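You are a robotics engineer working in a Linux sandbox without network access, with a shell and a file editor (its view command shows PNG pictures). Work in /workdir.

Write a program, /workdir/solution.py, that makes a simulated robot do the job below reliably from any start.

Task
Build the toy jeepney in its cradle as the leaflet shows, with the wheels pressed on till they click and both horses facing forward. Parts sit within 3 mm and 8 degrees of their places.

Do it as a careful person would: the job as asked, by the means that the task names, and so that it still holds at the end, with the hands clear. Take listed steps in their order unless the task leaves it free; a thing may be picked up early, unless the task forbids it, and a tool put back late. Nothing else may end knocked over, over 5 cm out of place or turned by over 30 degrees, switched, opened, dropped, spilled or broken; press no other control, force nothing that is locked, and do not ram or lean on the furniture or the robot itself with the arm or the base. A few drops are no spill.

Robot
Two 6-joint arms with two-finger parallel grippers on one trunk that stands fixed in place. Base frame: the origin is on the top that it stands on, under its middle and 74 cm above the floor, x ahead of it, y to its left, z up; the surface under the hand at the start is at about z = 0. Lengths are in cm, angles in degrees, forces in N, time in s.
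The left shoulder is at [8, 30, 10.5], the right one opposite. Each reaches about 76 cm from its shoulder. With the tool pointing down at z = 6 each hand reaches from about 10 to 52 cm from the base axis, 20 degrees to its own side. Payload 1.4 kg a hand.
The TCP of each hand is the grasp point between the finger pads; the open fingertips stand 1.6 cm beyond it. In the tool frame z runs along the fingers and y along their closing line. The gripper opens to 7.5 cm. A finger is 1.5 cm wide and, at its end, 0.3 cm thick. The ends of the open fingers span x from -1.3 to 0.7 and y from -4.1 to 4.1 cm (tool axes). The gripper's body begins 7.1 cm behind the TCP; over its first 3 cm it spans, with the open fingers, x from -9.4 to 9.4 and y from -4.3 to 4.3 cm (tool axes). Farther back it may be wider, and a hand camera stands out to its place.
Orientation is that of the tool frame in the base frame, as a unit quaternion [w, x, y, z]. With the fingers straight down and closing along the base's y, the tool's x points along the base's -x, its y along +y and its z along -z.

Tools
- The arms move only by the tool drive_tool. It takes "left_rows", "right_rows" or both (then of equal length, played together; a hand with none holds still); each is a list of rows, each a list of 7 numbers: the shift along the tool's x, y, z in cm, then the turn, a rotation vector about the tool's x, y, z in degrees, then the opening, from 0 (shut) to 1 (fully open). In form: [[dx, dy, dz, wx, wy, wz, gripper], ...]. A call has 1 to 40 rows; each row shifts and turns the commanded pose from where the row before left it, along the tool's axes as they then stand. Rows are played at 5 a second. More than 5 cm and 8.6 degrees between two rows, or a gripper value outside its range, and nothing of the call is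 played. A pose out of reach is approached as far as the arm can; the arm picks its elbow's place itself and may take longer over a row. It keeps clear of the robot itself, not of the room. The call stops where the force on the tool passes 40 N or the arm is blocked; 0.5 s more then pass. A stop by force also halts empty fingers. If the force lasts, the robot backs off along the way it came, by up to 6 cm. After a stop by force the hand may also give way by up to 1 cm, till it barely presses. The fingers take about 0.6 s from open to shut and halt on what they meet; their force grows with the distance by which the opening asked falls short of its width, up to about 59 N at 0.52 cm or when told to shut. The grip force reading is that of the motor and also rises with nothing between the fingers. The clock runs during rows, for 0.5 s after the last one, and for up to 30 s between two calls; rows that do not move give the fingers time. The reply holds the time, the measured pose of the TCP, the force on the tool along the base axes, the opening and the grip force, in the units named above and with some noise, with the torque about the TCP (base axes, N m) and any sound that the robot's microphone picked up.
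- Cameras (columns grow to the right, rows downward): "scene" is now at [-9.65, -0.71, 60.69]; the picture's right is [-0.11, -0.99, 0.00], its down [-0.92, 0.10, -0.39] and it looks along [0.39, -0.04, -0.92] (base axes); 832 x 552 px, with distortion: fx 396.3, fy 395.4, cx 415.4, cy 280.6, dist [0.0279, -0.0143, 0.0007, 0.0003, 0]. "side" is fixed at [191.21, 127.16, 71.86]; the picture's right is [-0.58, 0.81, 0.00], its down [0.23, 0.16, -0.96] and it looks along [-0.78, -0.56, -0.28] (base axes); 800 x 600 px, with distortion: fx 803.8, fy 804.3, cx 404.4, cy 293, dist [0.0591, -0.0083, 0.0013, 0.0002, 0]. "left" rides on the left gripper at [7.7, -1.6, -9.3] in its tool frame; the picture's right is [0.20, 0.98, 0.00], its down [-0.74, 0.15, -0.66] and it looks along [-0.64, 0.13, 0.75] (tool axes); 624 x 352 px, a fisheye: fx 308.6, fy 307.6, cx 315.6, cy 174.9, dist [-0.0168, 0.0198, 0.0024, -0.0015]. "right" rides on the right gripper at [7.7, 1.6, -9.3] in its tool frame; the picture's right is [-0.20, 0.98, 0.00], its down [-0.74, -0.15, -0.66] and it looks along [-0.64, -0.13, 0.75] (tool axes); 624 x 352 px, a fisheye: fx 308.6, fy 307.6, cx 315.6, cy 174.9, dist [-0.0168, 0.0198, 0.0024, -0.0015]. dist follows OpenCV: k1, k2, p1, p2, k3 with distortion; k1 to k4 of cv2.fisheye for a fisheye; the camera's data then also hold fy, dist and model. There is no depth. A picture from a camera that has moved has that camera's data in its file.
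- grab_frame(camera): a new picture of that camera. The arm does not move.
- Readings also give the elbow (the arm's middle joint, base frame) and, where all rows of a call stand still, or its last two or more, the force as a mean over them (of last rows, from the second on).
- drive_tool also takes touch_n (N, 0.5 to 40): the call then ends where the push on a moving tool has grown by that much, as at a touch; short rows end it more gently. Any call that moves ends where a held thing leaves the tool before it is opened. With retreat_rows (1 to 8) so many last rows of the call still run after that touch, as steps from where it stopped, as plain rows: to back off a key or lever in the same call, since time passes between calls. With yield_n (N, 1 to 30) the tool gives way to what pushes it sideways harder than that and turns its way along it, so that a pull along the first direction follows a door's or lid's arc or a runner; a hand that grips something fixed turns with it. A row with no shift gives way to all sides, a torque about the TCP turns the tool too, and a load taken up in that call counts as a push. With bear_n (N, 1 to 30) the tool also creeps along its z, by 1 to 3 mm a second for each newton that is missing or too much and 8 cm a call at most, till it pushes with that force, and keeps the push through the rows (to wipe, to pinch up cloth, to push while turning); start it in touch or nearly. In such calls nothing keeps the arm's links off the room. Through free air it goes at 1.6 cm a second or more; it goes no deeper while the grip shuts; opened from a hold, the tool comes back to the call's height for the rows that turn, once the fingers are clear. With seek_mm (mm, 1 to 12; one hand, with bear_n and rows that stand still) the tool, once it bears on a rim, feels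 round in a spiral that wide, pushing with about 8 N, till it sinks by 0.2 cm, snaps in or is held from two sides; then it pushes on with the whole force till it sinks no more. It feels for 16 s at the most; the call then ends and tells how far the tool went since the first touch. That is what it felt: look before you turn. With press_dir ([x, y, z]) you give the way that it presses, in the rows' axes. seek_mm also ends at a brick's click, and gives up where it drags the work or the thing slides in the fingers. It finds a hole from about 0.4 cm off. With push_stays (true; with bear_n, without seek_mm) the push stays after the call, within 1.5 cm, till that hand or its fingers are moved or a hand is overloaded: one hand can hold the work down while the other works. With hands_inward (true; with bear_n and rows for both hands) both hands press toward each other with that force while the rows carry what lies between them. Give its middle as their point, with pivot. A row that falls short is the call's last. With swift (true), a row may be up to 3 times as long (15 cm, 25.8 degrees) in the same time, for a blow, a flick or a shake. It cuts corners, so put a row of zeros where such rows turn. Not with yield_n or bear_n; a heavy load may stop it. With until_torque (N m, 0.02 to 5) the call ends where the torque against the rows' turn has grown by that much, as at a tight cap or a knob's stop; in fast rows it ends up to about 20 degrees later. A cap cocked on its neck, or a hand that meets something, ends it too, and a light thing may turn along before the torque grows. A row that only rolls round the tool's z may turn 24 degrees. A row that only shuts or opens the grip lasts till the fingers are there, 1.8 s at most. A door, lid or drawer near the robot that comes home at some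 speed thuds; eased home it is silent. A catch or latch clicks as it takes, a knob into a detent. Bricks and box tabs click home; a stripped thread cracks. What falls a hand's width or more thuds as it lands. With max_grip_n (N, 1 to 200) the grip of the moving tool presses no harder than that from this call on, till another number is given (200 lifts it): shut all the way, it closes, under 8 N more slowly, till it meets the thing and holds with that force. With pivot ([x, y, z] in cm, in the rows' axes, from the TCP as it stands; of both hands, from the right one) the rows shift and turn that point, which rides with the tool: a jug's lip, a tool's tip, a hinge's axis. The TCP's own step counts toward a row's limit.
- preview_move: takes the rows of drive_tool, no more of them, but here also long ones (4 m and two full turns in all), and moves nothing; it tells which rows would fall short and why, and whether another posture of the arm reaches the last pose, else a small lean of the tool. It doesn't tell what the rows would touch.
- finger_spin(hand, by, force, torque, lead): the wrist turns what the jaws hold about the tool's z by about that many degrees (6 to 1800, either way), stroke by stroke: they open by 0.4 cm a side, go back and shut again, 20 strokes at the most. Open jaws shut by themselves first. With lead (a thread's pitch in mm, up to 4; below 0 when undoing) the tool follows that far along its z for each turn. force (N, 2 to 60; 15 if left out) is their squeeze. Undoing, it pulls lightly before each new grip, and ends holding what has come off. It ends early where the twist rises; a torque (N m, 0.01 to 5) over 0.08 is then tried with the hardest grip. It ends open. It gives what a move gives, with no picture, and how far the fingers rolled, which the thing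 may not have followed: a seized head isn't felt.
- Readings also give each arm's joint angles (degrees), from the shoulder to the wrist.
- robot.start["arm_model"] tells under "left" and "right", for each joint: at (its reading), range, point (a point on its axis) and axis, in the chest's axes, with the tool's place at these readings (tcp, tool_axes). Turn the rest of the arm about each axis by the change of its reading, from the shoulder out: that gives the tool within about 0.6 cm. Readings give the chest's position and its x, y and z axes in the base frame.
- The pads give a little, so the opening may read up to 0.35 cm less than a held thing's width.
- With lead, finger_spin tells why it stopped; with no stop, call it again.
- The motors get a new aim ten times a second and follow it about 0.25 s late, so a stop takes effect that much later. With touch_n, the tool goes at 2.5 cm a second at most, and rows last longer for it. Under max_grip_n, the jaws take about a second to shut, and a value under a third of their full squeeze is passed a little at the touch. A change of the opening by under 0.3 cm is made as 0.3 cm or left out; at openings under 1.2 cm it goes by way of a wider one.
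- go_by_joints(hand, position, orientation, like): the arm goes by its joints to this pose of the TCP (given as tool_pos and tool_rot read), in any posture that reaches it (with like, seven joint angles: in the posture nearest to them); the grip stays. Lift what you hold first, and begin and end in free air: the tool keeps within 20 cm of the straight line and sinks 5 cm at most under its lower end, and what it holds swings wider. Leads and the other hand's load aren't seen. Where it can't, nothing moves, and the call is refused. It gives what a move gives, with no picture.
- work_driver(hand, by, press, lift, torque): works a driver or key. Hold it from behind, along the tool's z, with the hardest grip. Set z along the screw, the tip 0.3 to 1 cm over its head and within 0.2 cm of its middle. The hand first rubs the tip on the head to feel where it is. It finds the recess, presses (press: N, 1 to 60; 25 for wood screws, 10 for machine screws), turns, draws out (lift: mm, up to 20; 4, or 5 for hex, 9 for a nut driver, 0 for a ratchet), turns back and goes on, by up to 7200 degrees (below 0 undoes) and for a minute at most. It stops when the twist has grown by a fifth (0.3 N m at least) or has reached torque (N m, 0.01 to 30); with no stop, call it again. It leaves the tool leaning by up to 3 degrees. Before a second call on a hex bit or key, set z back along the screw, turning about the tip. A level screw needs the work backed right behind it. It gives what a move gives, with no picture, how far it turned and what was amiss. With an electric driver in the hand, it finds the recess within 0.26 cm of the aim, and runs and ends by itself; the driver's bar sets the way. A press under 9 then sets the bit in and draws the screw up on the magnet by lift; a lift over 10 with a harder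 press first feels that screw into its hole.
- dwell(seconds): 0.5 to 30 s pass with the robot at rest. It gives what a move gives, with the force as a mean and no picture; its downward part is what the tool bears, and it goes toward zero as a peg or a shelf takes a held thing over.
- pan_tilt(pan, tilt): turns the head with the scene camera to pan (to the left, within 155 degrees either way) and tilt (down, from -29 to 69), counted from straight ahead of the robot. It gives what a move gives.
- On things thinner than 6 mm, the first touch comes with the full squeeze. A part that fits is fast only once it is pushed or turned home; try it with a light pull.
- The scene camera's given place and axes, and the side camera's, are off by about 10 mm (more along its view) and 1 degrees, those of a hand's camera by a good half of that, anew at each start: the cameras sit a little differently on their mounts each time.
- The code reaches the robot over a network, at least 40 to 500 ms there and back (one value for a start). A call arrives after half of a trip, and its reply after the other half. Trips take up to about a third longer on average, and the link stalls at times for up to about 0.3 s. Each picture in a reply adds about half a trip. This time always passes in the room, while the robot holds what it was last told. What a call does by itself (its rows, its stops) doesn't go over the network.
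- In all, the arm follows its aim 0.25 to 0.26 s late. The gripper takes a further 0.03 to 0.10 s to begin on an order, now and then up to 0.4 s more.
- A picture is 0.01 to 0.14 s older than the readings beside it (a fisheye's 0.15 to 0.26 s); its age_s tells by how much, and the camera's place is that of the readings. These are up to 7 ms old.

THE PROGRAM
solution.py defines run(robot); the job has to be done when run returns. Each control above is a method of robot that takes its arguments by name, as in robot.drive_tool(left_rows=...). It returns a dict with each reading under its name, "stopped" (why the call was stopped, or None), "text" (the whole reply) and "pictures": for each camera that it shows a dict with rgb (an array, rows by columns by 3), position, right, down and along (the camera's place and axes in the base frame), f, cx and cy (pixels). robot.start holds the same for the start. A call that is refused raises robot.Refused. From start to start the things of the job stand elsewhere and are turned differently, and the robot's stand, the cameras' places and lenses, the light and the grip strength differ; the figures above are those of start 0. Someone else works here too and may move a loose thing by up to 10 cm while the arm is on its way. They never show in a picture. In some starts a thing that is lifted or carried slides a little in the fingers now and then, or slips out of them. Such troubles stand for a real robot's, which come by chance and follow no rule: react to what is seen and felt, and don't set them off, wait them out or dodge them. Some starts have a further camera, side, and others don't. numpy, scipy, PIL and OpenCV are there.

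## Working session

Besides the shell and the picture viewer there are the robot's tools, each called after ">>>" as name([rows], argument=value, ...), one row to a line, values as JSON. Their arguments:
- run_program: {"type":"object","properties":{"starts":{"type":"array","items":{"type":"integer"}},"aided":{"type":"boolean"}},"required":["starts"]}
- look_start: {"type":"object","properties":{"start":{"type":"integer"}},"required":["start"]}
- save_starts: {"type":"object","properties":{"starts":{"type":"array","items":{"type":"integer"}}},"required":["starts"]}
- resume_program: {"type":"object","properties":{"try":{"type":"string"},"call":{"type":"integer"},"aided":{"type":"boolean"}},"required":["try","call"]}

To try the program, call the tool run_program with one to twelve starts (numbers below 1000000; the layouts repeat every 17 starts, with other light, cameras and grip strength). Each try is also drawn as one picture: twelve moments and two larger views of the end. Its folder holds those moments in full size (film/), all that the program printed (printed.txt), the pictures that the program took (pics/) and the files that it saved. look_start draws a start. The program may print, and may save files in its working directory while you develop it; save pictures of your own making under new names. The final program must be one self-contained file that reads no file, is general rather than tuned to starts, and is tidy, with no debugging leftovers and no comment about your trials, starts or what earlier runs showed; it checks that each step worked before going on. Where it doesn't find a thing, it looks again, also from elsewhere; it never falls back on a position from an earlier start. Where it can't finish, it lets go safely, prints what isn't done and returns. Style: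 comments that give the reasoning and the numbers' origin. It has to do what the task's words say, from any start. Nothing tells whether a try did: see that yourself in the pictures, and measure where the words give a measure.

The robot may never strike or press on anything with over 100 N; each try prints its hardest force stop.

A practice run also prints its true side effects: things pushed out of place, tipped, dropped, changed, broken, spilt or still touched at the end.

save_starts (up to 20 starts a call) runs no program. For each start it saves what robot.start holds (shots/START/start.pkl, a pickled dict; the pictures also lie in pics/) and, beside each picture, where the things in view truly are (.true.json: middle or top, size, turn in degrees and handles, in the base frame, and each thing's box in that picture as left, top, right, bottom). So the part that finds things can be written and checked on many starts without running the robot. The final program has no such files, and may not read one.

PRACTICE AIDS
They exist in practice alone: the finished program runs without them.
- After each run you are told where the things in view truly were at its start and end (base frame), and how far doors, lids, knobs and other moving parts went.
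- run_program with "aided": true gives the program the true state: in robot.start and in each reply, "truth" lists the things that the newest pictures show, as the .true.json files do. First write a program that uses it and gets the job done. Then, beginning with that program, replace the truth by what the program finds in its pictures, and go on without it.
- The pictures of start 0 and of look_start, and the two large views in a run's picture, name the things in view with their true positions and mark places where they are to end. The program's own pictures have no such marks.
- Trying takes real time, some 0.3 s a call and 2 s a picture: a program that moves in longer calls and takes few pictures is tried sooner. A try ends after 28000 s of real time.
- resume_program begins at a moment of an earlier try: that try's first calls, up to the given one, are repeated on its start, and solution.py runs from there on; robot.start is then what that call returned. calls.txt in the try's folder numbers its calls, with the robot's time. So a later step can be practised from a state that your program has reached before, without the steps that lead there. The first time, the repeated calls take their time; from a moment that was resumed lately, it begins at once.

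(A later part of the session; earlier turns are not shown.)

```bash
cd /workdir && ls && wc -l src/*.py && cat t10.py
```

```text
__pycache__
cal1.pkl
cal1.py
cal2.py
cal3.pkl
cal3.py
crop.py
dev.py
devrun.py
gen1.py
gen2.py
kerr.py
kin.py
lay.py
load.py
mont.py
o1.txt
o2.txt
ov.py
par.pkl
path1.pkl
path2.pkl
pics
pm.py
rec.py
rect.py
runs
shots
sol_main.py
solution.py
src
start0
t1.py
t10.py
t11.py
t12.py
t13.py
t2.py
t3.py
t4.py
t5.py
t6.py
t7.py
t8.py
t9.py
v
vis0.py
  166 src/a_geom.py
  140 src/b_kit.py
  236 src/c_vision.py
   75 src/d_arm.py
  156 src/e_belief.py
  166 src/f_world.py
  124 src/g_plan.py
  118 src/h_arm.py
   81 src/i_grips.py
   97 src/j_planner.py
  178 src/k_scout.py
  173 src/l_builder.py
 1710 total
# kinematic fake robot for catching plain bugs: no pictures
from devrun import *
import devrun
class Fake:
    Refused=Exception
    def __init__(s,k):
        s.start=pickle.load(open(f'/workdir/shots/{k}/start.pkl','rb')); s.T={h:quaternion_pose(s.start,h) for h in('left','right')}; s.w={'left':7.5,'right':7.5}; s.t=0; s.hold=0
    def drive_tool(s,**a):
        for h in s.T:
            for r in a.get(h+'_rows',[]):
                assert np.linalg.norm(r[:3])<=5 and np.linalg.norm(r[3:6])<=8.6
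                s.T[h]=s.T[h]@twist(np.r_[r[:3],np.array(r[3:6])*DEG]); s.w[h]=max(r[6]*7.5,s.hold); s.t+=.2
        s.t+=.5; o={'stopped':None,'clock':s.t,'text':''}
        for h in s.T: o.update({h+'_tool_pos':s.T[h][:3,3],h+'_tool_rot':np.roll(Rotation.from_matrix(s.T[h][:3,:3]).as_quat(),1),h+'_width':s.w[h],h+'_ft_force':[0,0,0]})
        return o
def setup(k):
    F=Fake(k); R=begin(F); B=Builder(R); W=true_world(k); z=spread(.01,.01)
    for th in B.world.things:
        src=next((t for t in W.things if t.kind==th.kind and t.holder is None and not hasattr(t,'used')),None)
        if src: src.used=1; th.put(None,src.local,z)
    for side,b in B.boards.items():
        for part,(_,T,_) in zip(B.stock[side],board_slots(side)): part.put(b,T,z)
    for arm in B.arms.values(): arm.travel(np.r_[arm.q[0],FOLDED,arm.q[5]])
    for arm in B.arms.values(): arm.hand.parking=B.parking(arm)
    B.look=lambda arm,*t:collections.defaultdict(lambda:True)
    B.search=lambda t,*a:None; B.press=lambda arm,way:arm.glide(shift(.55*way)@arm.hand.pose) or True
    return F,B
if __name__=='__main__':
  os.makedirs(f'/tmp/fk{sys.argv[1]}',exist_ok=True); os.chdir(f'/tmp/fk{sys.argv[1]}')
  for k in map(int,sys.argv[1:]):
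    F,B=setup(k); out=[]; t0=time.time(); pick=B.pick
    def p(m): F.hold=m.width; out.append(f'{m.part.kind[:2]}:{m.hand.name[0]}{m.cost:.0f}'+'>'*(m.seat.holder is None)); pick(m)
    B.pick=p
    for part,seat in B.steps():
        try: B.mount(part,seat)
        except Setback as e:
            out.append(f'[{part.kind} {e}]'); part.put(seat.holder,seat.local,SEATED)
            for a in B.arms.values(): a.play([a.hand.links.forward(np.r_[a.q[0],FOLDED,0])[0][0]])
    print(k,f'{time.time()-t0:.0f}s robot {F.t:.0f}s',[round(h.parking[0]/DEG) for h in B.arms],' '.join(out),flush=True)
```

```bash
cd /workdir && cat src/a_geom.py src/b_kit.py
```

```text
import collections
import functools
import itertools

import cv2
import numpy as np
from scipy.sparse.csgraph import dijkstra
from scipy.spatial import cKDTree
from scipy.spatial.transform import Rotation

# ----------------------------------------------------------------------------------------------
# Poses are 4 x 4 matrices; lengths are in cm and angles in radians unless a name says degrees.
# ----------------------------------------------------------------------------------------------
DEG = np.pi / 180
UP = np.array([0.0, 0.0, 1.0])


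def rot(v):
    return cv2.Rodrigues(np.asarray(v, float))[0]


def rotvec(R):
    return Rotation.from_matrix(R).as_rotvec()


def pose(R=None, p=(0, 0, 0)):
    T = np.eye(4)
    if R is not None:
        T[:3, :3] = R
    T[:3, 3] = p
    return T


def shift(x, y=None, z=None):
    return pose(None, x if y is None else (x, y, z))


def flat(x, y, yaw, z=0.0):
    return pose(rot([0, 0, yaw]), (x, y, z))


def inv(T):
    return pose(T[:3, :3].T, -T[:3, :3].T @ T[:3, 3])


def apply(T, P):
    return np.asarray(P) @ T[:3, :3].T + T[:3, 3]


def twist(d):
    """The pose for a small step d = (shift, rotation vector)."""
    return pose(rot(d[3:]), d[:3])


def untwist(T):
    return np.r_[T[:3, 3], rotvec(T[:3, :3])]


def adjoint(T):
    """Turns a small step in T's own axes into the same step in the axes that T is given in."""
    R = T[:3, :3]
    return np.block([[R, np.cross(T[:3, 3], R.T).T], [np.zeros((3, 3)), R]])


def yaw_of(T):
    return np.arctan2(T[1, 0] - T[0, 1], T[0, 0] + T[1, 1])


def unit(v):
    return v / (np.linalg.norm(v, axis=-1, keepdims=True) + 1e-12)


# ----------------------------------------------------------------------------------------------
# Shapes: every thing is a union of convex solids, each with a colour class.
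# ----------------------------------------------------------------------------------------------
TABLE, BLACK, CHROME, WOOD, RED, YELLOW, BLUE, GREEN, ANY, FINGER, PAPER, LIGHT = range(12)


def prism(outline, axis, lo, hi, colour, far=None, smooth=False):
    """An outline in the two other axes, drawn out along `axis`; `far` is its shape at `hi`."""
    rings = [np.insert(np.array(o, float), axis, v, axis=1)
             for o, v in ((outline, lo), (outline if far is None else far, hi))]
    return rings[0], rings[1], colour, smooth


def box(x0, x1, y0, y1, z0, z1, colour):
    return prism([(x0, y0), (x1, y0), (x1, y1), (x0, y1)], 2, z0, z1, colour)


def rod(centre, radius, axis, lo, hi, colour, far=None, sides=12):
    a = (np.arange(sides) + 0.5) * 2 * np.pi / sides
    ring = np.c_[np.cos(a), np.sin(a)] / np.sqrt(np.cos(np.pi / sides))
    return prism(centre + radius * ring, axis, lo, hi, colour,
                 centre + (far or radius) * ring, smooth=True)


def socket(x, y, half_x, half_y, wall, z0, z1, colour):
    """Four walls round an opening of the given half sizes."""
    X, Y = half_x + wall, half_y + wall
    return [box(x - X, x + X, y + s * half_y, y + s * Y, z0, z1, colour) for s in (-1, 1)] + \
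           [box(x + s * half_x, x + s * X, y - half_y, y + half_y, z0, z1, colour) for s in (-1, 1)]


def moved(solids, T):
    return [(apply(T, a), apply(T, b), *rest) for a, b, *rest in solids]


class Shape:
    """The faces of some solids, for casting rays, and their edges, for matching with pictures."""

    def __init__(self, solids):
        self.solids = solids
        normals, offsets, colours, first, edges = [], [], [], [], []
        for index, (a, b, colour, smooth) in enumerate(solids):
            n, k = len(a), sum(map(len, normals))
            a1, b1 = np.roll(a, -1, 0), np.roll(b, -1, 0)
            N = unit(np.vstack([np.cross(b1 - a, b - a1), np.cross(a, a1).sum(0), np.cross(b, b1).sum(0)]))
            on = np.vstack([(a + a1 + b + b1) / 4, a.mean(0), b.mean(0)])
            N *= np.sign(((on - (a + b).mean(0) / 2) * N).sum(1))[:, None]
            normals.append(N)
            offsets.append((N * on).sum(1))
            colours += [colour] * (n + 2)
            first.append(k)
            for i in range(n):
                edges += [(a[i], a1[i], k + i, k + n, False, index), (b[i], b1[i], k + i, k + n + 1, False, index),
                          (a[i], b[i], k + i, k + (i - 1) % n, smooth, index)]
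        self.normal, self.offset = np.vstack(normals), np.concatenate(offsets)
        self.colour, self.first = np.array(colours), np.array(first + [len(colours)])
        self.a, self.b, self.face1, self.face2, self.smooth, self.owner = map(np.array, zip(*edges))
        corners = [np.vstack(s[:2]) for s in solids]
        self.lo, self.hi = np.array([c.min(0) for c in corners]), np.array([c.max(0) for c in corners])
        self.centre = (self.lo.min(0) + self.hi.max(0)) / 2
        self.radius = np.linalg.norm(self.hi.max(0) - self.centre)

    def cast(self, eye, rays):
        """Distance to the first face that each unit ray meets (inf for none), and that face."""
        depth, face = np.full(len(rays), np.inf), np.zeros(len(rays), int)
        step = 1 / (rays.T + 1e-12)
        near, far = np.zeros((len(self.lo), len(rays))), np.inf
        for k in range(3):
            t0, t1 = np.outer(self.lo[:, k] - eye[k], step[k]), np.outer(self.hi[:, k] - eye[k], step[k])
            near, far = np.maximum(near, np.minimum(t0, t1)), np.minimum(far, np.maximum(t0, t1))
        in_bounds = near <= far
        for s in np.flatnonzero(in_bounds.any(1)):
            i, f = np.flatnonzero(in_bounds[s]), slice(self.first[s], self.first[s + 1])
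            slope = rays[i] @ self.normal[f].T + 1e-12
            t = (self.offset[f] - self.normal[f] @ eye) / slope
            entries = np.where(slope < 0, t, -np.inf)
            entry = entries.max(1)
            hit = (entry < np.where(slope > 0, t, np.inf).min(1)) & (entry > 0) & (entry < depth[i])
            depth[i[hit]], face[i[hit]] = entry[hit], entries[hit].argmax(1) + self.first[s]
        return depth, face

    def distance(self, P):
        """Distance of points from the shape; near corners it errs on the small side."""
        return np.maximum.reduceat(P @ self.normal.T - self.offset, self.first[:-1], axis=1).min(1)

    def skin(self):
        """Points along all edges, about a centimetre apart."""
        spacing = 1.2
        counts = np.ceil(np.linalg.norm(self.b - self.a, axis=1) / spacing).astype(int) + 1
        P = np.vstack([np.linspace(a, b, n) for a, b, n in zip(self.a, self.b, counts)])
        cells = np.rint(P / (0.7 * spacing))
        outer_first = np.argsort(-np.linalg.norm(P - self.centre, axis=1))
        return P[outer_first][np.unique(cells[outer_first], axis=0, return_index=True)[1]]


# ----------------------------------------------------------------------------------------------
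# The kit, as measured from close pictures. Each part's frame has the jeepney's front towards -x
# and z = 0 at its underside; a wheel's origin is its middle, with the hub towards +y.
# ----------------------------------------------------------------------------------------------
SIDES = (-1, 1)
DECK, RAIL_TOP, WALL = 4.78, 5.52, 0.22
AXLES_X, AXLE_Z, AXLE_TIP, COLLAR = (-8.9, 7.1), 3.0, 5.4, 4.33
BOARD_TOP = 0.8


def chassis_solids():
    solids = [box(-12.5, 12.33, -4.21, 4.21, 3.7, DECK, BLACK),
              box(-13.31, -12.76, -4.4, 4.4, 3.41, 4.46, CHROME),      # bumper
              box(12.33, 13.41, -1.7, 1.7, 3.75, 3.95, CHROME),        # rear step
              box(-11.55, 11.37, -2.6, 2.6, 0, 1.94, WOOD),            # cradle
              box(-11.55, 11.37, -2.6, 2.6, 1.94, 3.7, ANY)]
    solids += socket(-4.41, 0, 0.48, 3.18, WALL, DECK, RAIL_TOP, CHROME)
    for s in SIDES:
        solids += socket(4.2, s * 3.54, 7.63, 0.47, WALL, DECK, RAIL_TOP, CHROME)
        for x in AXLES_X:
            solids += [box(x - 0.75, x + 0.75, s * 2.6, s * 4.2, 2.25, 3.7, BLACK),
                       rod((x, AXLE_Z), 0.59, 1, s * 4.2, s * COLLAR, CHROME),
                       rod((x, AXLE_Z), 0.28, 1, s * COLLAR, s * AXLE_TIP, CHROME, 0.24, 8)]
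    for peg in [(2.2, 1.95), (2.2, -1.95), (9.2, 1.95), (9.2, -1.95), (-10.6, 0), (-6.8, 0)]:
        solids += [rod(peg, 0.29, 2, DECK, 5.39, WOOD, sides=10), rod(peg, 0.29, 2, 5.39, 5.62, WOOD, 0.18, 10)]
    return solids


def board_slots(side):
    """Kind, place and half opening of the slots in the parts board on that side of the chassis."""
    def slot(kind, x, y, degrees, z, half):
        return kind, flat(x, side * y, degrees * DEG, z), half
    hub_out = 0 if side > 0 else 180
    return [slot("wheel", -8.5, -4.0, hub_out, 3.0, (1.76, 0.84)), slot("wheel", 0, -4.0, hub_out, 3.0, (1.76, 0.84)),
            slot("panel", -4.0, 4.0, 0, BOARD_TOP, (7.66, 0.49)),
            slot("horse", 9.55, 4.8, 90 * side, BOARD_TOP, (0.48, 1.04)),
            slot("windscreen", 9.5, -3.0, 0, BOARD_TOP, (0.5, 3.2))]


def board_solids(side):
    solids = [box(-12.42, 12.42, -6.43, 6.43, 0, BOARD_TOP, WOOD)]
    for _, T, half in board_slots(side):
        solids += socket(*T[:2, 3], *half, WALL, BOARD_TOP, 1.52, WOOD)
    return solids


def bonnet_solids():
    solids = [box(-3.47, 3.57, -2.73, 2.73, 0, 3.31, RED), box(-3.63, -3.47, -1.49, 1.49, 0.53, 2.9, ANY)]
    for s in SIDES:
        solids += [box(-2.86, 2.71, s * 2.73, s * 5.59, 0.78, 1.02, YELLOW),
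                   rod((s * 2.16, 2.2), 0.47, 0, -3.75, -3.47, CHROME)]
        solids += socket(-1.79, s * 1.6, 1.02, 0.51, 0.2, 3.31, 4.02, CHROME)
    return solids


def roof_solids():
    solids = [box(-8.94, 8.94, -4.28, 4.28, 0.54, 1.16, BLUE), box(-2.61, 5.26, -1.93, 1.93, 1.16, 2.9, WOOD)]
    solids += [box(x - 0.13, x + 0.13, -1.95, 1.95, 1.16, 2.92, BLACK) for x in (-0.9, 3.53)]
    solids += socket(-7.25, 0, 0.48, 2.8, WALL, 1.16, 1.76, CHROME)
    for s in SIDES:
        solids += [box(-8.59, 9.0, s * 4.04, s * 4.29, 0, 0.54, YELLOW),
                   box(-5.65, 8.29, s * 3.84, s * 4.15, 1.16, 1.63, CHROME)]
    return solids


def panel_solids():
    bands = [(0, 0.8, ANY), (0.8, 2.23, RED), (2.23, 2.55, YELLOW), (2.55, 3.18, CHROME), (5.47, 6.17, YELLOW)]
    return [box(-7.46, 7.46, -0.33, 0.33, *band) for band in bands] + \
           [box(x - 0.25, x + 0.25, -0.33, 0.33, 3.18, 5.47, CHROME) for x in (-7.21, -3.6, 0, 3.6, 7.21)]


def windscreen_solids():
    return [box(-0.33, 0.33, -3.03, 3.03, 0, 3.61, RED), box(-0.33, 0.33, -3.03, 3.03, 5.65, 6.15, RED),
            box(-0.1, 0.1, -2.7, 2.7, 3.61, 5.65, ANY)] + \
           [box(-0.33, 0.33, y - 0.18, y + 0.18, 3.61, 5.65, CHROME) for y in (-2.85, 0, 2.85)]


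def wheel_solids():
    shoulders = [rod((0, 0), 2.13, 1, s * 0.53, s * 0.62, BLACK, 2.0, 24) for s in SIDES]
    return [rod((0, 0), 2.13, 1, -0.53, 0.53, BLACK, sides=24), *shoulders,
            rod((0, 0), 1.33, 1, 0.62, 0.66, YELLOW, sides=16), rod((0, 0), 0.79, 1, 0.66, 0.7, CHROME)]


def horse_solids():
    outlines = [[(-1.05, 0.55), (-0.6, 0.55), (-0.6, 1.4), (-1.05, 1.4)],      # forelegs
                [(0.5, 0.55), (0.9, 0.55), (0.9, 1.4), (0.5, 1.4)],            # hind legs
                [(-1.05, 1.4), (0.9, 1.4), (0.9, 2.35), (-1.05, 2.35)],        # body
                [(-1.05, 2.35), (-0.3, 2.35), (-0.9, 3.52), (-1.12, 2.8)],     # neck
                [(-1.7, 2.9), (-1.45, 2.6), (-1.12, 2.8), (-0.9, 3.52)],       # head
                [(0.9, 1.8), (1.38, 1.25), (1.42, 1.55), (0.9, 2.25)]]         # tail
    return [box(-0.9, 0.9, -0.38, 0.38, 0, 0.55, CHROME)] + [prism(o, 1, -0.29, 0.29, CHROME) for o in outlines]


SHAPES = {kind: Shape(solids) for kind, solids in {
    "chassis": chassis_solids(), "left board": board_solids(1), "right board": board_solids(-1),
    "bonnet": bonnet_solids(), "roof": roof_solids(), "panel": panel_solids(),
    "windscreen": windscreen_solids(), "horse": horse_solids(), "wheel": wheel_solids(),
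    "bench": [box(-4.97, 4.97, -0.78, 0.78, 0, 1.23, WOOD), box(-4.91, 4.91, -0.74, 0.74, 1.23, 2.12, GREEN)],
    "sign": [box(-0.33, 0.33, -2.56, 2.56, 0, 2.59, YELLOW)],
    "leaflet": [prism([(-9.65, 0), (9.65, 0), (5.6, 26.5), (5.3, 26.5)], 1, -21, 21, PAPER)],
}.items()}


def stocked_board(side):
    """A board with the tall parts that both boards carry, which tell its ends apart."""
    return Shape(board_solids(side) + [solid for kind, T, _ in board_slots(side)[:3]
                                       for solid in moved(SHAPES[kind].solids, T)])


def resting(kind, degrees):
    """The pose of a part that lies on the table over the origin, turned by this rotation vector."""
    shape, R = SHAPES[kind], rot(np.array(degrees) * DEG)
    middle = R @ shape.centre
    return pose(R, (-middle[0], -middle[1], -(shape.a @ R[2]).min()))


# The robot's own bodies that show in pictures: the fingers' slides, an arm's foot, the head's pole.
SLIDES = Shape([box(-9.0, 0.9, -5.5, 5.5, -9.0, -5.3, FINGER)])
FOOT = Shape([box(-3.8, 3.8, -10.2, 10.2, 0, 0.6, FINGER), rod((0, 0), 5.2, 2, 0.6, 14, FINGER)])
POLE = Shape([rod((0, 0), 4.6, 2, 0, 4.5, ANY), rod((0, 0), 3.4, 2, 4.5, 11, FINGER),
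              prism([(-3, -2), (1.5, -2), (1.5, 2), (-3, 2)], 2, 11, 66, FINGER,
                    [(-17, -2), (-12, -2), (-12, 2), (-17, 2)])])


OPEN = 7.5
PAD = np.array([-0.1, 0, 0.9])      # the point between the pads, near their tips, that goes on a part


def hand_shape(width):
    """Both fingers in the tool frame: wedges with a straight front edge at +x."""
    sections = [(1.6, -0.68, 0, 0.29), (-1.04, -2.92, 0.06, 0.73), (-4.7, -6.25, 0.3, 2.25), (-6.6, -8.6, 0.3, 2.6)]
    solids = []
    for s in SIDES:
        rings = [[(x, s * (width / 2 + y)) for x, y in ((0.54, inner), (0.54, outer), (back, outer), (back, inner))]
                 for _, back, inner, outer in sections]
        solids += [prism(rings[k], 2, sections[k][0], sections[k + 1][0], FINGER, rings[k + 1]) for k in range(3)]
    return Shape(solids)
```

```bash
cd /workdir && cat src/c_vision.py src/d_arm.py
```

```text
# ----------------------------------------------------------------------------------------------
# Pictures. A thing's pose is found by laying the edges of its shape on those in a hand camera's
# picture. A "scene" is a list of (shape, pose in the camera's frame), the thing sought first.
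# ----------------------------------------------------------------------------------------------
QUARTER_TURN = np.array([[0.0, 1], [-1, 0]])
IMAGE_CIRCLE = 325      # px; the fisheye's picture is black outside this radius
TABLE_TINT = np.array([0.91, 1, 0.92])


def ramp(x, zero, one):
    return np.clip((x - zero) / (one - zero), 0, 1)


def colour_classes(image):
    """How well each pixel suits each colour class, for a picture with the table at 200."""
    hue, sat, val = cv2.split(cv2.cvtColor(cv2.GaussianBlur(image, (0, 0), 0.6) + 4, cv2.COLOR_RGB2HSV))

    def near(centre, inner, outer):
        return ramp(np.abs((hue - centre + 180) % 360 - 180), outer, inner)
    dark = ramp(val, 135, 85) * ramp(sat * val, 32, 18)
    classes = {TABLE: near(120, 45, 70) * ramp(sat, 0.5, 0.35) * ramp(val, 45, 90),
               BLACK: dark, FINGER: dark, LIGHT: 1 - dark, ANY: np.full_like(val, 0.5),
               CHROME: 0.25 + 0.45 * ramp(val, 60, 130) * ramp(sat, 0.5, 0.25),
               WOOD: near(34, 7, 16) * ramp(sat, 0.22, 0.38) * ramp(val, 25, 50) * ramp(sat, 0.95, 0.75),
               RED: near(2, 12, 22) * ramp(sat, 0.25, 0.45) * ramp(val, 25, 50),
               YELLOW: near(48, 7, 14) * ramp(sat, 0.28, 0.45) * ramp(val, 35, 70),
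               BLUE: near(222, 20, 35) * ramp(sat, 0.15, 0.35) * ramp(val, 15, 35),
               GREEN: near(140, 20, 35) * ramp(sat, 0.3, 0.48) * ramp(val, 15, 35),
               PAPER: near(25, 35, 55) * ramp(sat, 0.36, 0.26) * ramp(val, 85, 120)}
    return (255 * np.stack([classes[c] for c in sorted(classes)], -1)).astype(np.uint8)


class Lens:
    def __init__(self, picture):
        self.size = np.array(picture["rgb"].shape[1::-1])
        self.focal, self.centre = np.array([picture["f"], picture["fy"]]), np.array([picture["cx"], picture["cy"]])
        self.stretch = np.r_[np.asarray(picture["dist"])[::-1], 1]

    def project(self, P):
        r = np.hypot(P[..., 0], P[..., 1]) + 1e-9
        angle = np.arctan2(r, P[..., 2])
        return (angle * np.polyval(self.stretch, angle ** 2) / r)[..., None] * P[..., :2] * self.focal + self.centre

    def rays(self, pixels):
        u = (pixels - self.centre) / self.focal
        angle = r = np.linalg.norm(u, axis=-1) + 1e-9
        for _ in range(3):
            angle = r / np.polyval(self.stretch, angle ** 2)
        return np.concatenate([u * (np.sin(angle) / r)[..., None], np.cos(angle)[..., None]], -1)

    def shows(self, pixels, margin=5):
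        return ((pixels > margin) & (pixels < self.size - 1 - margin)).all(-1) & \
               (np.linalg.norm(pixels - self.centre, axis=-1) < IMAGE_CIRCLE + 5 - margin)

    def flow(self, T, P):
        """How the pixels of a body's points P move with a small step of its pose T."""
        seen = apply(T, P)
        shifts = np.stack([self.project(seen + 1e-3 * axis) - self.project(seen) for axis in T[:3, :3].T], -1) * 1e3
        return np.concatenate([shifts, np.cross(P[:, None], shifts)], -1)


class View(Lens):
    def __init__(self, picture):
        super().__init__(picture)
        # Exposure and colour cast vary; the lit part of the pale green table sets them right.
        image = picture["rgb"].astype(np.float32)
        spots = cv2.GaussianBlur(image, (0, 0), 2)[::4, ::4].reshape(-1, 3)
        red, green, blue = spots.T
        table = spots[(green > 1.01 * np.maximum(red, blue)) & (green < 1.3 * red) & (green > 70)]
        if len(table) > 100:
            lit = np.median(table[table[:, 1] >= np.percentile(table[:, 1], 60)], axis=0)
            image *= (200 / lit[1] * np.clip(TABLE_TINT * lit[1] / lit, 0.9, 1.1)).astype(np.float32)
        self.image = image
        self.classes = {0: colour_classes(self.image)}

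    def suits(self, pixels, colours, blur=0):
        if blur not in self.classes:
            self.classes[blur] = cv2.blur(self.classes[0], (2 * blur + 1, 2 * blur + 1))
        x, y = np.moveaxis(np.clip(pixels + 0.5, 0, self.size - 1).astype(int), -1, 0)
        return self.classes[blur][y, x, colours] / np.float32(255)

    def colours(self, pixels):
        return cv2.remap(self.image, pixels.astype(np.float32), None, cv2.INTER_LINEAR,
                         borderMode=cv2.BORDER_REPLICATE)


def cast(scene, rays):
    """For each ray: distance, index in the scene, colour class and normal of what it meets."""
    n = len(rays)
    depth, who, colour, normal = np.full(n, 1e3), np.full(n, -1), np.full(n, TABLE), np.zeros((n, 3))
    for index, (shape, T) in enumerate(scene):
        centre = apply(T, shape.centre)
        along = rays @ centre
        i = np.flatnonzero((centre @ centre - along ** 2 < shape.radius ** 2) & (along > -shape.radius))
        if len(i):
            d, face = shape.cast(inv(T)[:3, 3], rays[i] @ T[:3, :3])
            nearer = d < depth[i]
            i, face = i[nearer], face[nearer]
            depth[i], who[i], colour[i] = d[nearer], index, shape.colour[face]
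            normal[i] = shape.normal[face] @ T[:3, :3].T
    return depth, who, colour, normal


class Edges:
    """Points on the edges of a scene's first thing that should show, about `gap` pixels apart."""

    def __init__(self, lens, scene, gap, most=400):
        shape, T = scene[0]
        facing = shape.normal @ inv(T)[:3, 3] > shape.offset
        one, other = facing[shape.face1], facing[shape.face2]
        shown = np.where(shape.smooth, one != other, one | other)
        A, B = apply(T, shape.a[shown]), apply(T, shape.b[shown])
        ends = np.r_[0, np.cumsum(np.linalg.norm(unit(A) - unit(B), axis=1) * lens.focal[0])]
        gap = max(gap, ends[-1] / (3 * most))
        marks = np.arange(gap / 2, ends[-1], gap)
        k = np.searchsorted(ends, marks) - 1
        P = A[k] + (B - A)[k] * ((marks - ends[k]) / np.diff(ends)[k])[:, None]
        pixels = lens.project(P)
        normal = unit(lens.project(P + 0.01 * unit(B - A)[k]) - pixels) @ QUARTER_TURN
        keep = lens.shows(pixels) & (P[:, 2] > 1)
        P, pixels, normal = P[keep], pixels[keep], normal[keep]

        # Rays just either side tell whether an edge is hidden, and which colours meet at it.
        def beside(offset):
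            hits = cast(scene, lens.rays(np.vstack([pixels - offset * normal, pixels + offset * normal])))
            return (h.reshape(2, len(pixels), *h.shape[1:]) for h in hits)
        depth, who, colour, face = beside(0.7)
        distance = np.linalg.norm(P, axis=1)
        slack = 0.2 + distance / 200
        own = (who == 0) & (np.abs(depth - distance) < slack)
        step = (colour[0] != colour[1]) | ((face[0] * face[1]).sum(1) < 0.8) | (np.ptp(depth, axis=0) > 2 * slack)
        keep = own.any(0) & (depth.min(0) > distance - slack) & step
        self.points, pixels, normal, colour = apply(inv(T), P[keep]), pixels[keep], normal[keep], colour[:, keep]

        # Creases may not show at all, thin stripes blur and chrome takes any colour: they count less.
        _, _, farther, _ = beside(2.5)
        self.plain = colour[0] != colour[1]
        broad = (farther == colour).all(0) & ~np.isin(colour, (CHROME, ANY)).any(0)
        self.trust = np.where(self.plain, np.where(broad, 1, 0.35), 0.12)
        self.length = self.trust.sum() * gap
        colour[(colour == TABLE) & (colour[::-1] == FINGER)] = LIGHT    # the room may be behind a finger
        self.pixels, self.normal, self.colour = pixels, normal, colour
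        self.flow = lens.flow(T, self.points)
        self.across = np.einsum("na,nak->nk", self.normal, self.flow)

    def doubt(self, cov):
        """How far (px) the edges may be off for this covariance of the pose."""
        return np.sqrt(np.einsum("nak,kl,nal->", self.flow, cov, self.flow) / len(self.flow))

    def find(self, view, reach):
        """For each point, the offset (px) and quality (0..1) of the best edge within `reach`."""
        offsets = np.arange(-reach - 1.5, reach + 1.6, 0.5)
        line = self.pixels[:, None] + offsets[:, None] * self.normal[:, None]
        profile = sum(view.colours(line + side * (self.normal @ QUARTER_TURN)[:, None]) for side in (-1.5, 0, 1.5)) / 3
        change = profile[:, 4:] - profile[:, :-4] + profile[:, 3:-1] - profile[:, 1:-3]
        strength = np.linalg.norm(change, axis=2) / 1.5
        before, here, after = strength[:, :-2], strength[:, 1:-1], strength[:, 2:]
        offsets, line = offsets[3:-3], line[:, 3:-3]
        peak = offsets + 0.25 * (before - after) / np.minimum(before - 2 * here + after, -1e-6)
        quality = ((here >= before) & (here > after)) / (1 + ((10 + 0.06 * profile[:, 3:-3].mean(2)) / (here + 1e-6)) ** 2)

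        # The right colours have to lie on the right sides, and black is darker than all else.
        (aa, ab), (ba, bb) = [[view.suits(line + side * self.normal[:, None], colour[:, None])
                               for side in (-2, 2)] for colour in self.colour]
        quality *= (0.1 + np.sqrt(aa * bb)) * np.where(aa - ab + bb - ba < -0.1, 0.1, 1)
        dark = np.isin(self.colour, (BLACK, FINGER)).astype(int)
        quality *= np.where((dark[0] - dark[1])[:, None] * change[:, 1:-1].sum(2) < 0, 0.1, 1)
        best = np.arange(len(line)), (quality * np.exp(-(offsets / reach) ** 2)).argmax(1)
        return np.clip(peak[best], -reach, reach), quality[best]


def rough_step(view, scene, cov, rng):
    """Searches within `cov` for the step that best brings the colours to their sides of the edges.
    Gives the step, its merit (0..1) and the width (px) of the edges that were used."""
    edges = Edges(view, scene, 3, most=130)
    use = edges.plain
    if use.sum() < 6:
        return np.zeros(6), 0, 0
    pixels, normal, flow, (inner, outer) = edges.pixels[use], edges.normal[use], edges.flow[use], edges.colour[:, use]
    blur = int(np.clip(min(edges.doubt(cov) / 3, pixels.std(0).mean() / 5), 1, 5))
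    mean, spread, stiffness = np.zeros(6), 2 * cov, np.linalg.inv(cov)
    for count in (400, 150, 150, 150, 150):
        steps = np.vstack([mean, mean + rng.standard_normal((count, 6)) @ np.linalg.cholesky(spread).T])
        moved = pixels + (steps @ flow.reshape(-1, 6).T).reshape(len(steps), -1, 2)
        merit = (view.suits(moved - (blur + 0.5) * normal, inner, blur) *
                 view.suits(moved + (blur + 0.5) * normal, outer, blur)) @ edges.trust[use] / edges.trust[use].sum()
        best = steps[np.argsort(0.001 * ((steps @ stiffness) * steps).sum(1) - merit)[:20]]
        mean, spread = best.mean(0), 0.8 * np.cov(best.T) + 0.2 * spread
    return best[0], merit.max(), blur


class Match:
    """The pose of a scene's first thing, which is expected there within the covariance `cov`."""
    LEAST = 10          # edge points needed to say anything
    EDGE_ERROR = 0.6    # px; neighbouring points share their errors, so at most 40 count in full

    def __init__(self, view, scene, cov):
        (shape, start), others = scene[0], scene[1:]
        self.pose, self.score, self.length = start, 0, 0
        edges = Edges(view, scene, 3)
        if len(edges.pixels) < self.LEAST:
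            return
        doubt, rng, scale = edges.doubt(cov), np.random.default_rng(0), 1
        if edges.length < 15 + 4 * doubt:       # a scrap of a thing fits in too many places
            return
        while doubt * scale > 2.5:
            step, _, blur = rough_step(view, [(shape, self.pose)] + others, cov * scale ** 2, rng)
            self.pose, scale = self.pose @ twist(step), min(scale / 3, 1.5 * blur / doubt)

        stiffness = np.linalg.inv(cov)
        for reach in (5, 3.5, 2.5) if doubt > 1.2 else (3.5, 2.5):
            if self.pose is not start:
                edges = Edges(view, [(shape, self.pose)] + others, 3)
            if len(edges.pixels) < self.LEAST:
                return
            offset, quality = edges.find(view, reach)
            weight = quality * np.sqrt(edges.trust)
            weight *= min(1, 40 / (weight.sum() + 1e-9)) / self.EDGE_ERROR ** 2
            so_far, step = untwist(inv(start) @ self.pose), np.zeros(6)
            for _ in range(5):
                robust = weight / (1 + (3 * (offset - edges.across @ step) / reach) ** 2) ** 2
                self.info = (edges.across.T * robust) @ edges.across
                step = np.linalg.solve(self.info + stiffness, edges.across.T @ (robust * offset) - stiffness @ so_far)
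            self.pose = self.pose @ twist(step)
        fits = quality * np.exp(-(offset - edges.across @ step) ** 2 / 2)
        self.step = untwist(inv(start) @ self.pose)
        self.surprise = np.sqrt(self.step @ stiffness @ self.step)      # in standard deviations
        self.score = np.average(fits, weights=edges.trust)
        self.length = edges.length

    @property
    def evidence(self):
        """Edges that are laid anywhere on a busy picture score up to about 0.25."""
        return (self.score - 0.25) * np.sqrt(self.length)


# ----------------------------------------------------------------------------------------------
# Kinematics. Joints here are (slew, shoulder, elbow, pitch, swing, roll), alike for both arms,
# with swing 0 for a straight wrist. The lengths are those of robot.start["arm_model"].
# ----------------------------------------------------------------------------------------------
SHOULDER, UPPER_ARM, WRIST = (2.0, 10.5), 26.4, 7.4
FOREARM, FOREARM_RISE = np.hypot(24.5, 6.0), np.arctan2(6.0, 24.5)
WRIST_IN_TOOL = np.array([-4.41, 0, -16.63])
LEVEL_TOOL = np.array([[0.0, 0, 1], [0, 1, 0], [-1, 0, 0]])


def turns(axis, angles):
    R = np.zeros((len(angles), 3, 3))
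    i, j = (axis + 1) % 3, (axis + 2) % 3
    R[:, axis, axis] = 1
    R[:, i, i] = R[:, j, j] = np.cos(angles)
    R[:, j, i], R[:, i, j] = np.sin(angles), -np.sin(angles)
    return R


class Linkage:
    """Forward and inverse kinematics of one arm, for many postures at once."""

    def __init__(self, model):
        used = [0, 1, 3, 4, 5, 6]
        self.foot = np.r_[model["point"][0][:2], 0.0]
        spans = np.array(model["range"])[used] - np.array([0, 0, 0, 0, 90, 0])[:, None]
        spans[0] *= model["axis"][0][2]
        self.low, self.high = np.sort(spans * DEG, axis=1).T

    def forward(self, q):
        """Tool poses; the places of shoulder, elbow, pitch joint and wrist; the swing axis."""
        q = np.atleast_2d(q)
        slew = turns(2, q[:, 0])
        forearm, pitch = q[:, 1] + q[:, 2] - np.pi / 2 - FOREARM_RISE, q[:, 1:4].sum(1) - np.pi / 2
        joints = [self.foot + slew @ np.array([SHOULDER[0], 0, SHOULDER[1]])]
        for length, dip in ((UPPER_ARM, q[:, 1] - np.pi / 2), (FOREARM, forearm), (WRIST, pitch)):
            link = slew @ turns(1, dip)
            joints.append(joints[-1] + length * link[:, :, 0])
        T = np.tile(np.eye(4), (len(q), 1, 1))
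        T[:, :3, :3] = link @ turns(2, q[:, 4]) @ turns(0, q[:, 5]) @ LEVEL_TOOL
        T[:, :3, 3] = joints[-1] - T[:, :3, :3] @ WRIST_IN_TOOL
        return T, np.stack(joints, 1), link[:, :, 2]

    def inverse(self, T, bias=0):
        """Joint readings for tool poses, if the joints stand `bias` beyond them; and their room."""
        T = np.reshape(T, (-1, 4, 4))
        w = T[:, :3, 3] + T[:, :3, :3] @ WRIST_IN_TOOL - self.foot
        middle = (self.low[0] + self.high[0]) / 2
        slew = (np.arctan2(w[:, 1], w[:, 0]) - middle + np.pi) % (2 * np.pi) + middle - np.pi
        R = turns(2, -slew) @ T[:, :3, :3] @ LEVEL_TOOL.T
        pitch, swing = np.arctan2(-R[:, 2, 0], R[:, 0, 0]), np.arcsin(np.clip(R[:, 1, 0], -1, 1))
        roll = np.arctan2(-R[:, 1, 2], R[:, 1, 1])
        out = np.hypot(w[:, 0], w[:, 1]) - WRIST * np.cos(pitch) - SHOULDER[0]
        up = w[:, 2] + WRIST * np.sin(pitch) - SHOULDER[1]
        cos_bend = (out ** 2 + up ** 2 - UPPER_ARM ** 2 - FOREARM ** 2) / (2 * UPPER_ARM * FOREARM)
        bend = np.arccos(np.clip(cos_bend, -1, 1))
        shoulder = np.arctan2(out, up) - np.arctan2(FOREARM * np.sin(bend), UPPER_ARM + FOREARM * np.cos(bend))
        elbow = bend + FOREARM_RISE
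        q = np.c_[slew, shoulder, elbow, pitch + np.pi / 2 - shoulder - elbow, swing, roll]
        return q - bias, np.where(np.abs(cos_bend) < 1, self.room(q - bias), -1)

    def jacobian(self, q):
        """How the tool moves, in its own axes, with each joint."""
        nearby = self.forward(q + 1e-4 * np.eye(7, 6, -1))[0]
        steps = inv(nearby[0]) @ nearby[1:] * 1e4
        return np.c_[steps[:, :3, 3], steps[:, [2, 0, 1], [1, 2, 0]]].T

    def room(self, q):
        """Distance (rad) from the limits. A straight elbow counts as one, and so does a wrist within
        7 cm of the slew axis, where small steps of the tool ask for great ones of that joint."""
        forearm, pitch = q[:, 1] + q[:, 2] - FOREARM_RISE, q[:, 1:4].sum(1)
        out = SHOULDER[0] + UPPER_ARM * np.sin(q[:, 1]) + FOREARM * np.sin(forearm) + WRIST * np.sin(pitch)
        return np.c_[q - self.low, self.high - q, (q[:, 2] - FOREARM_RISE) / 3, (out - 7) / 15].min(1)
```

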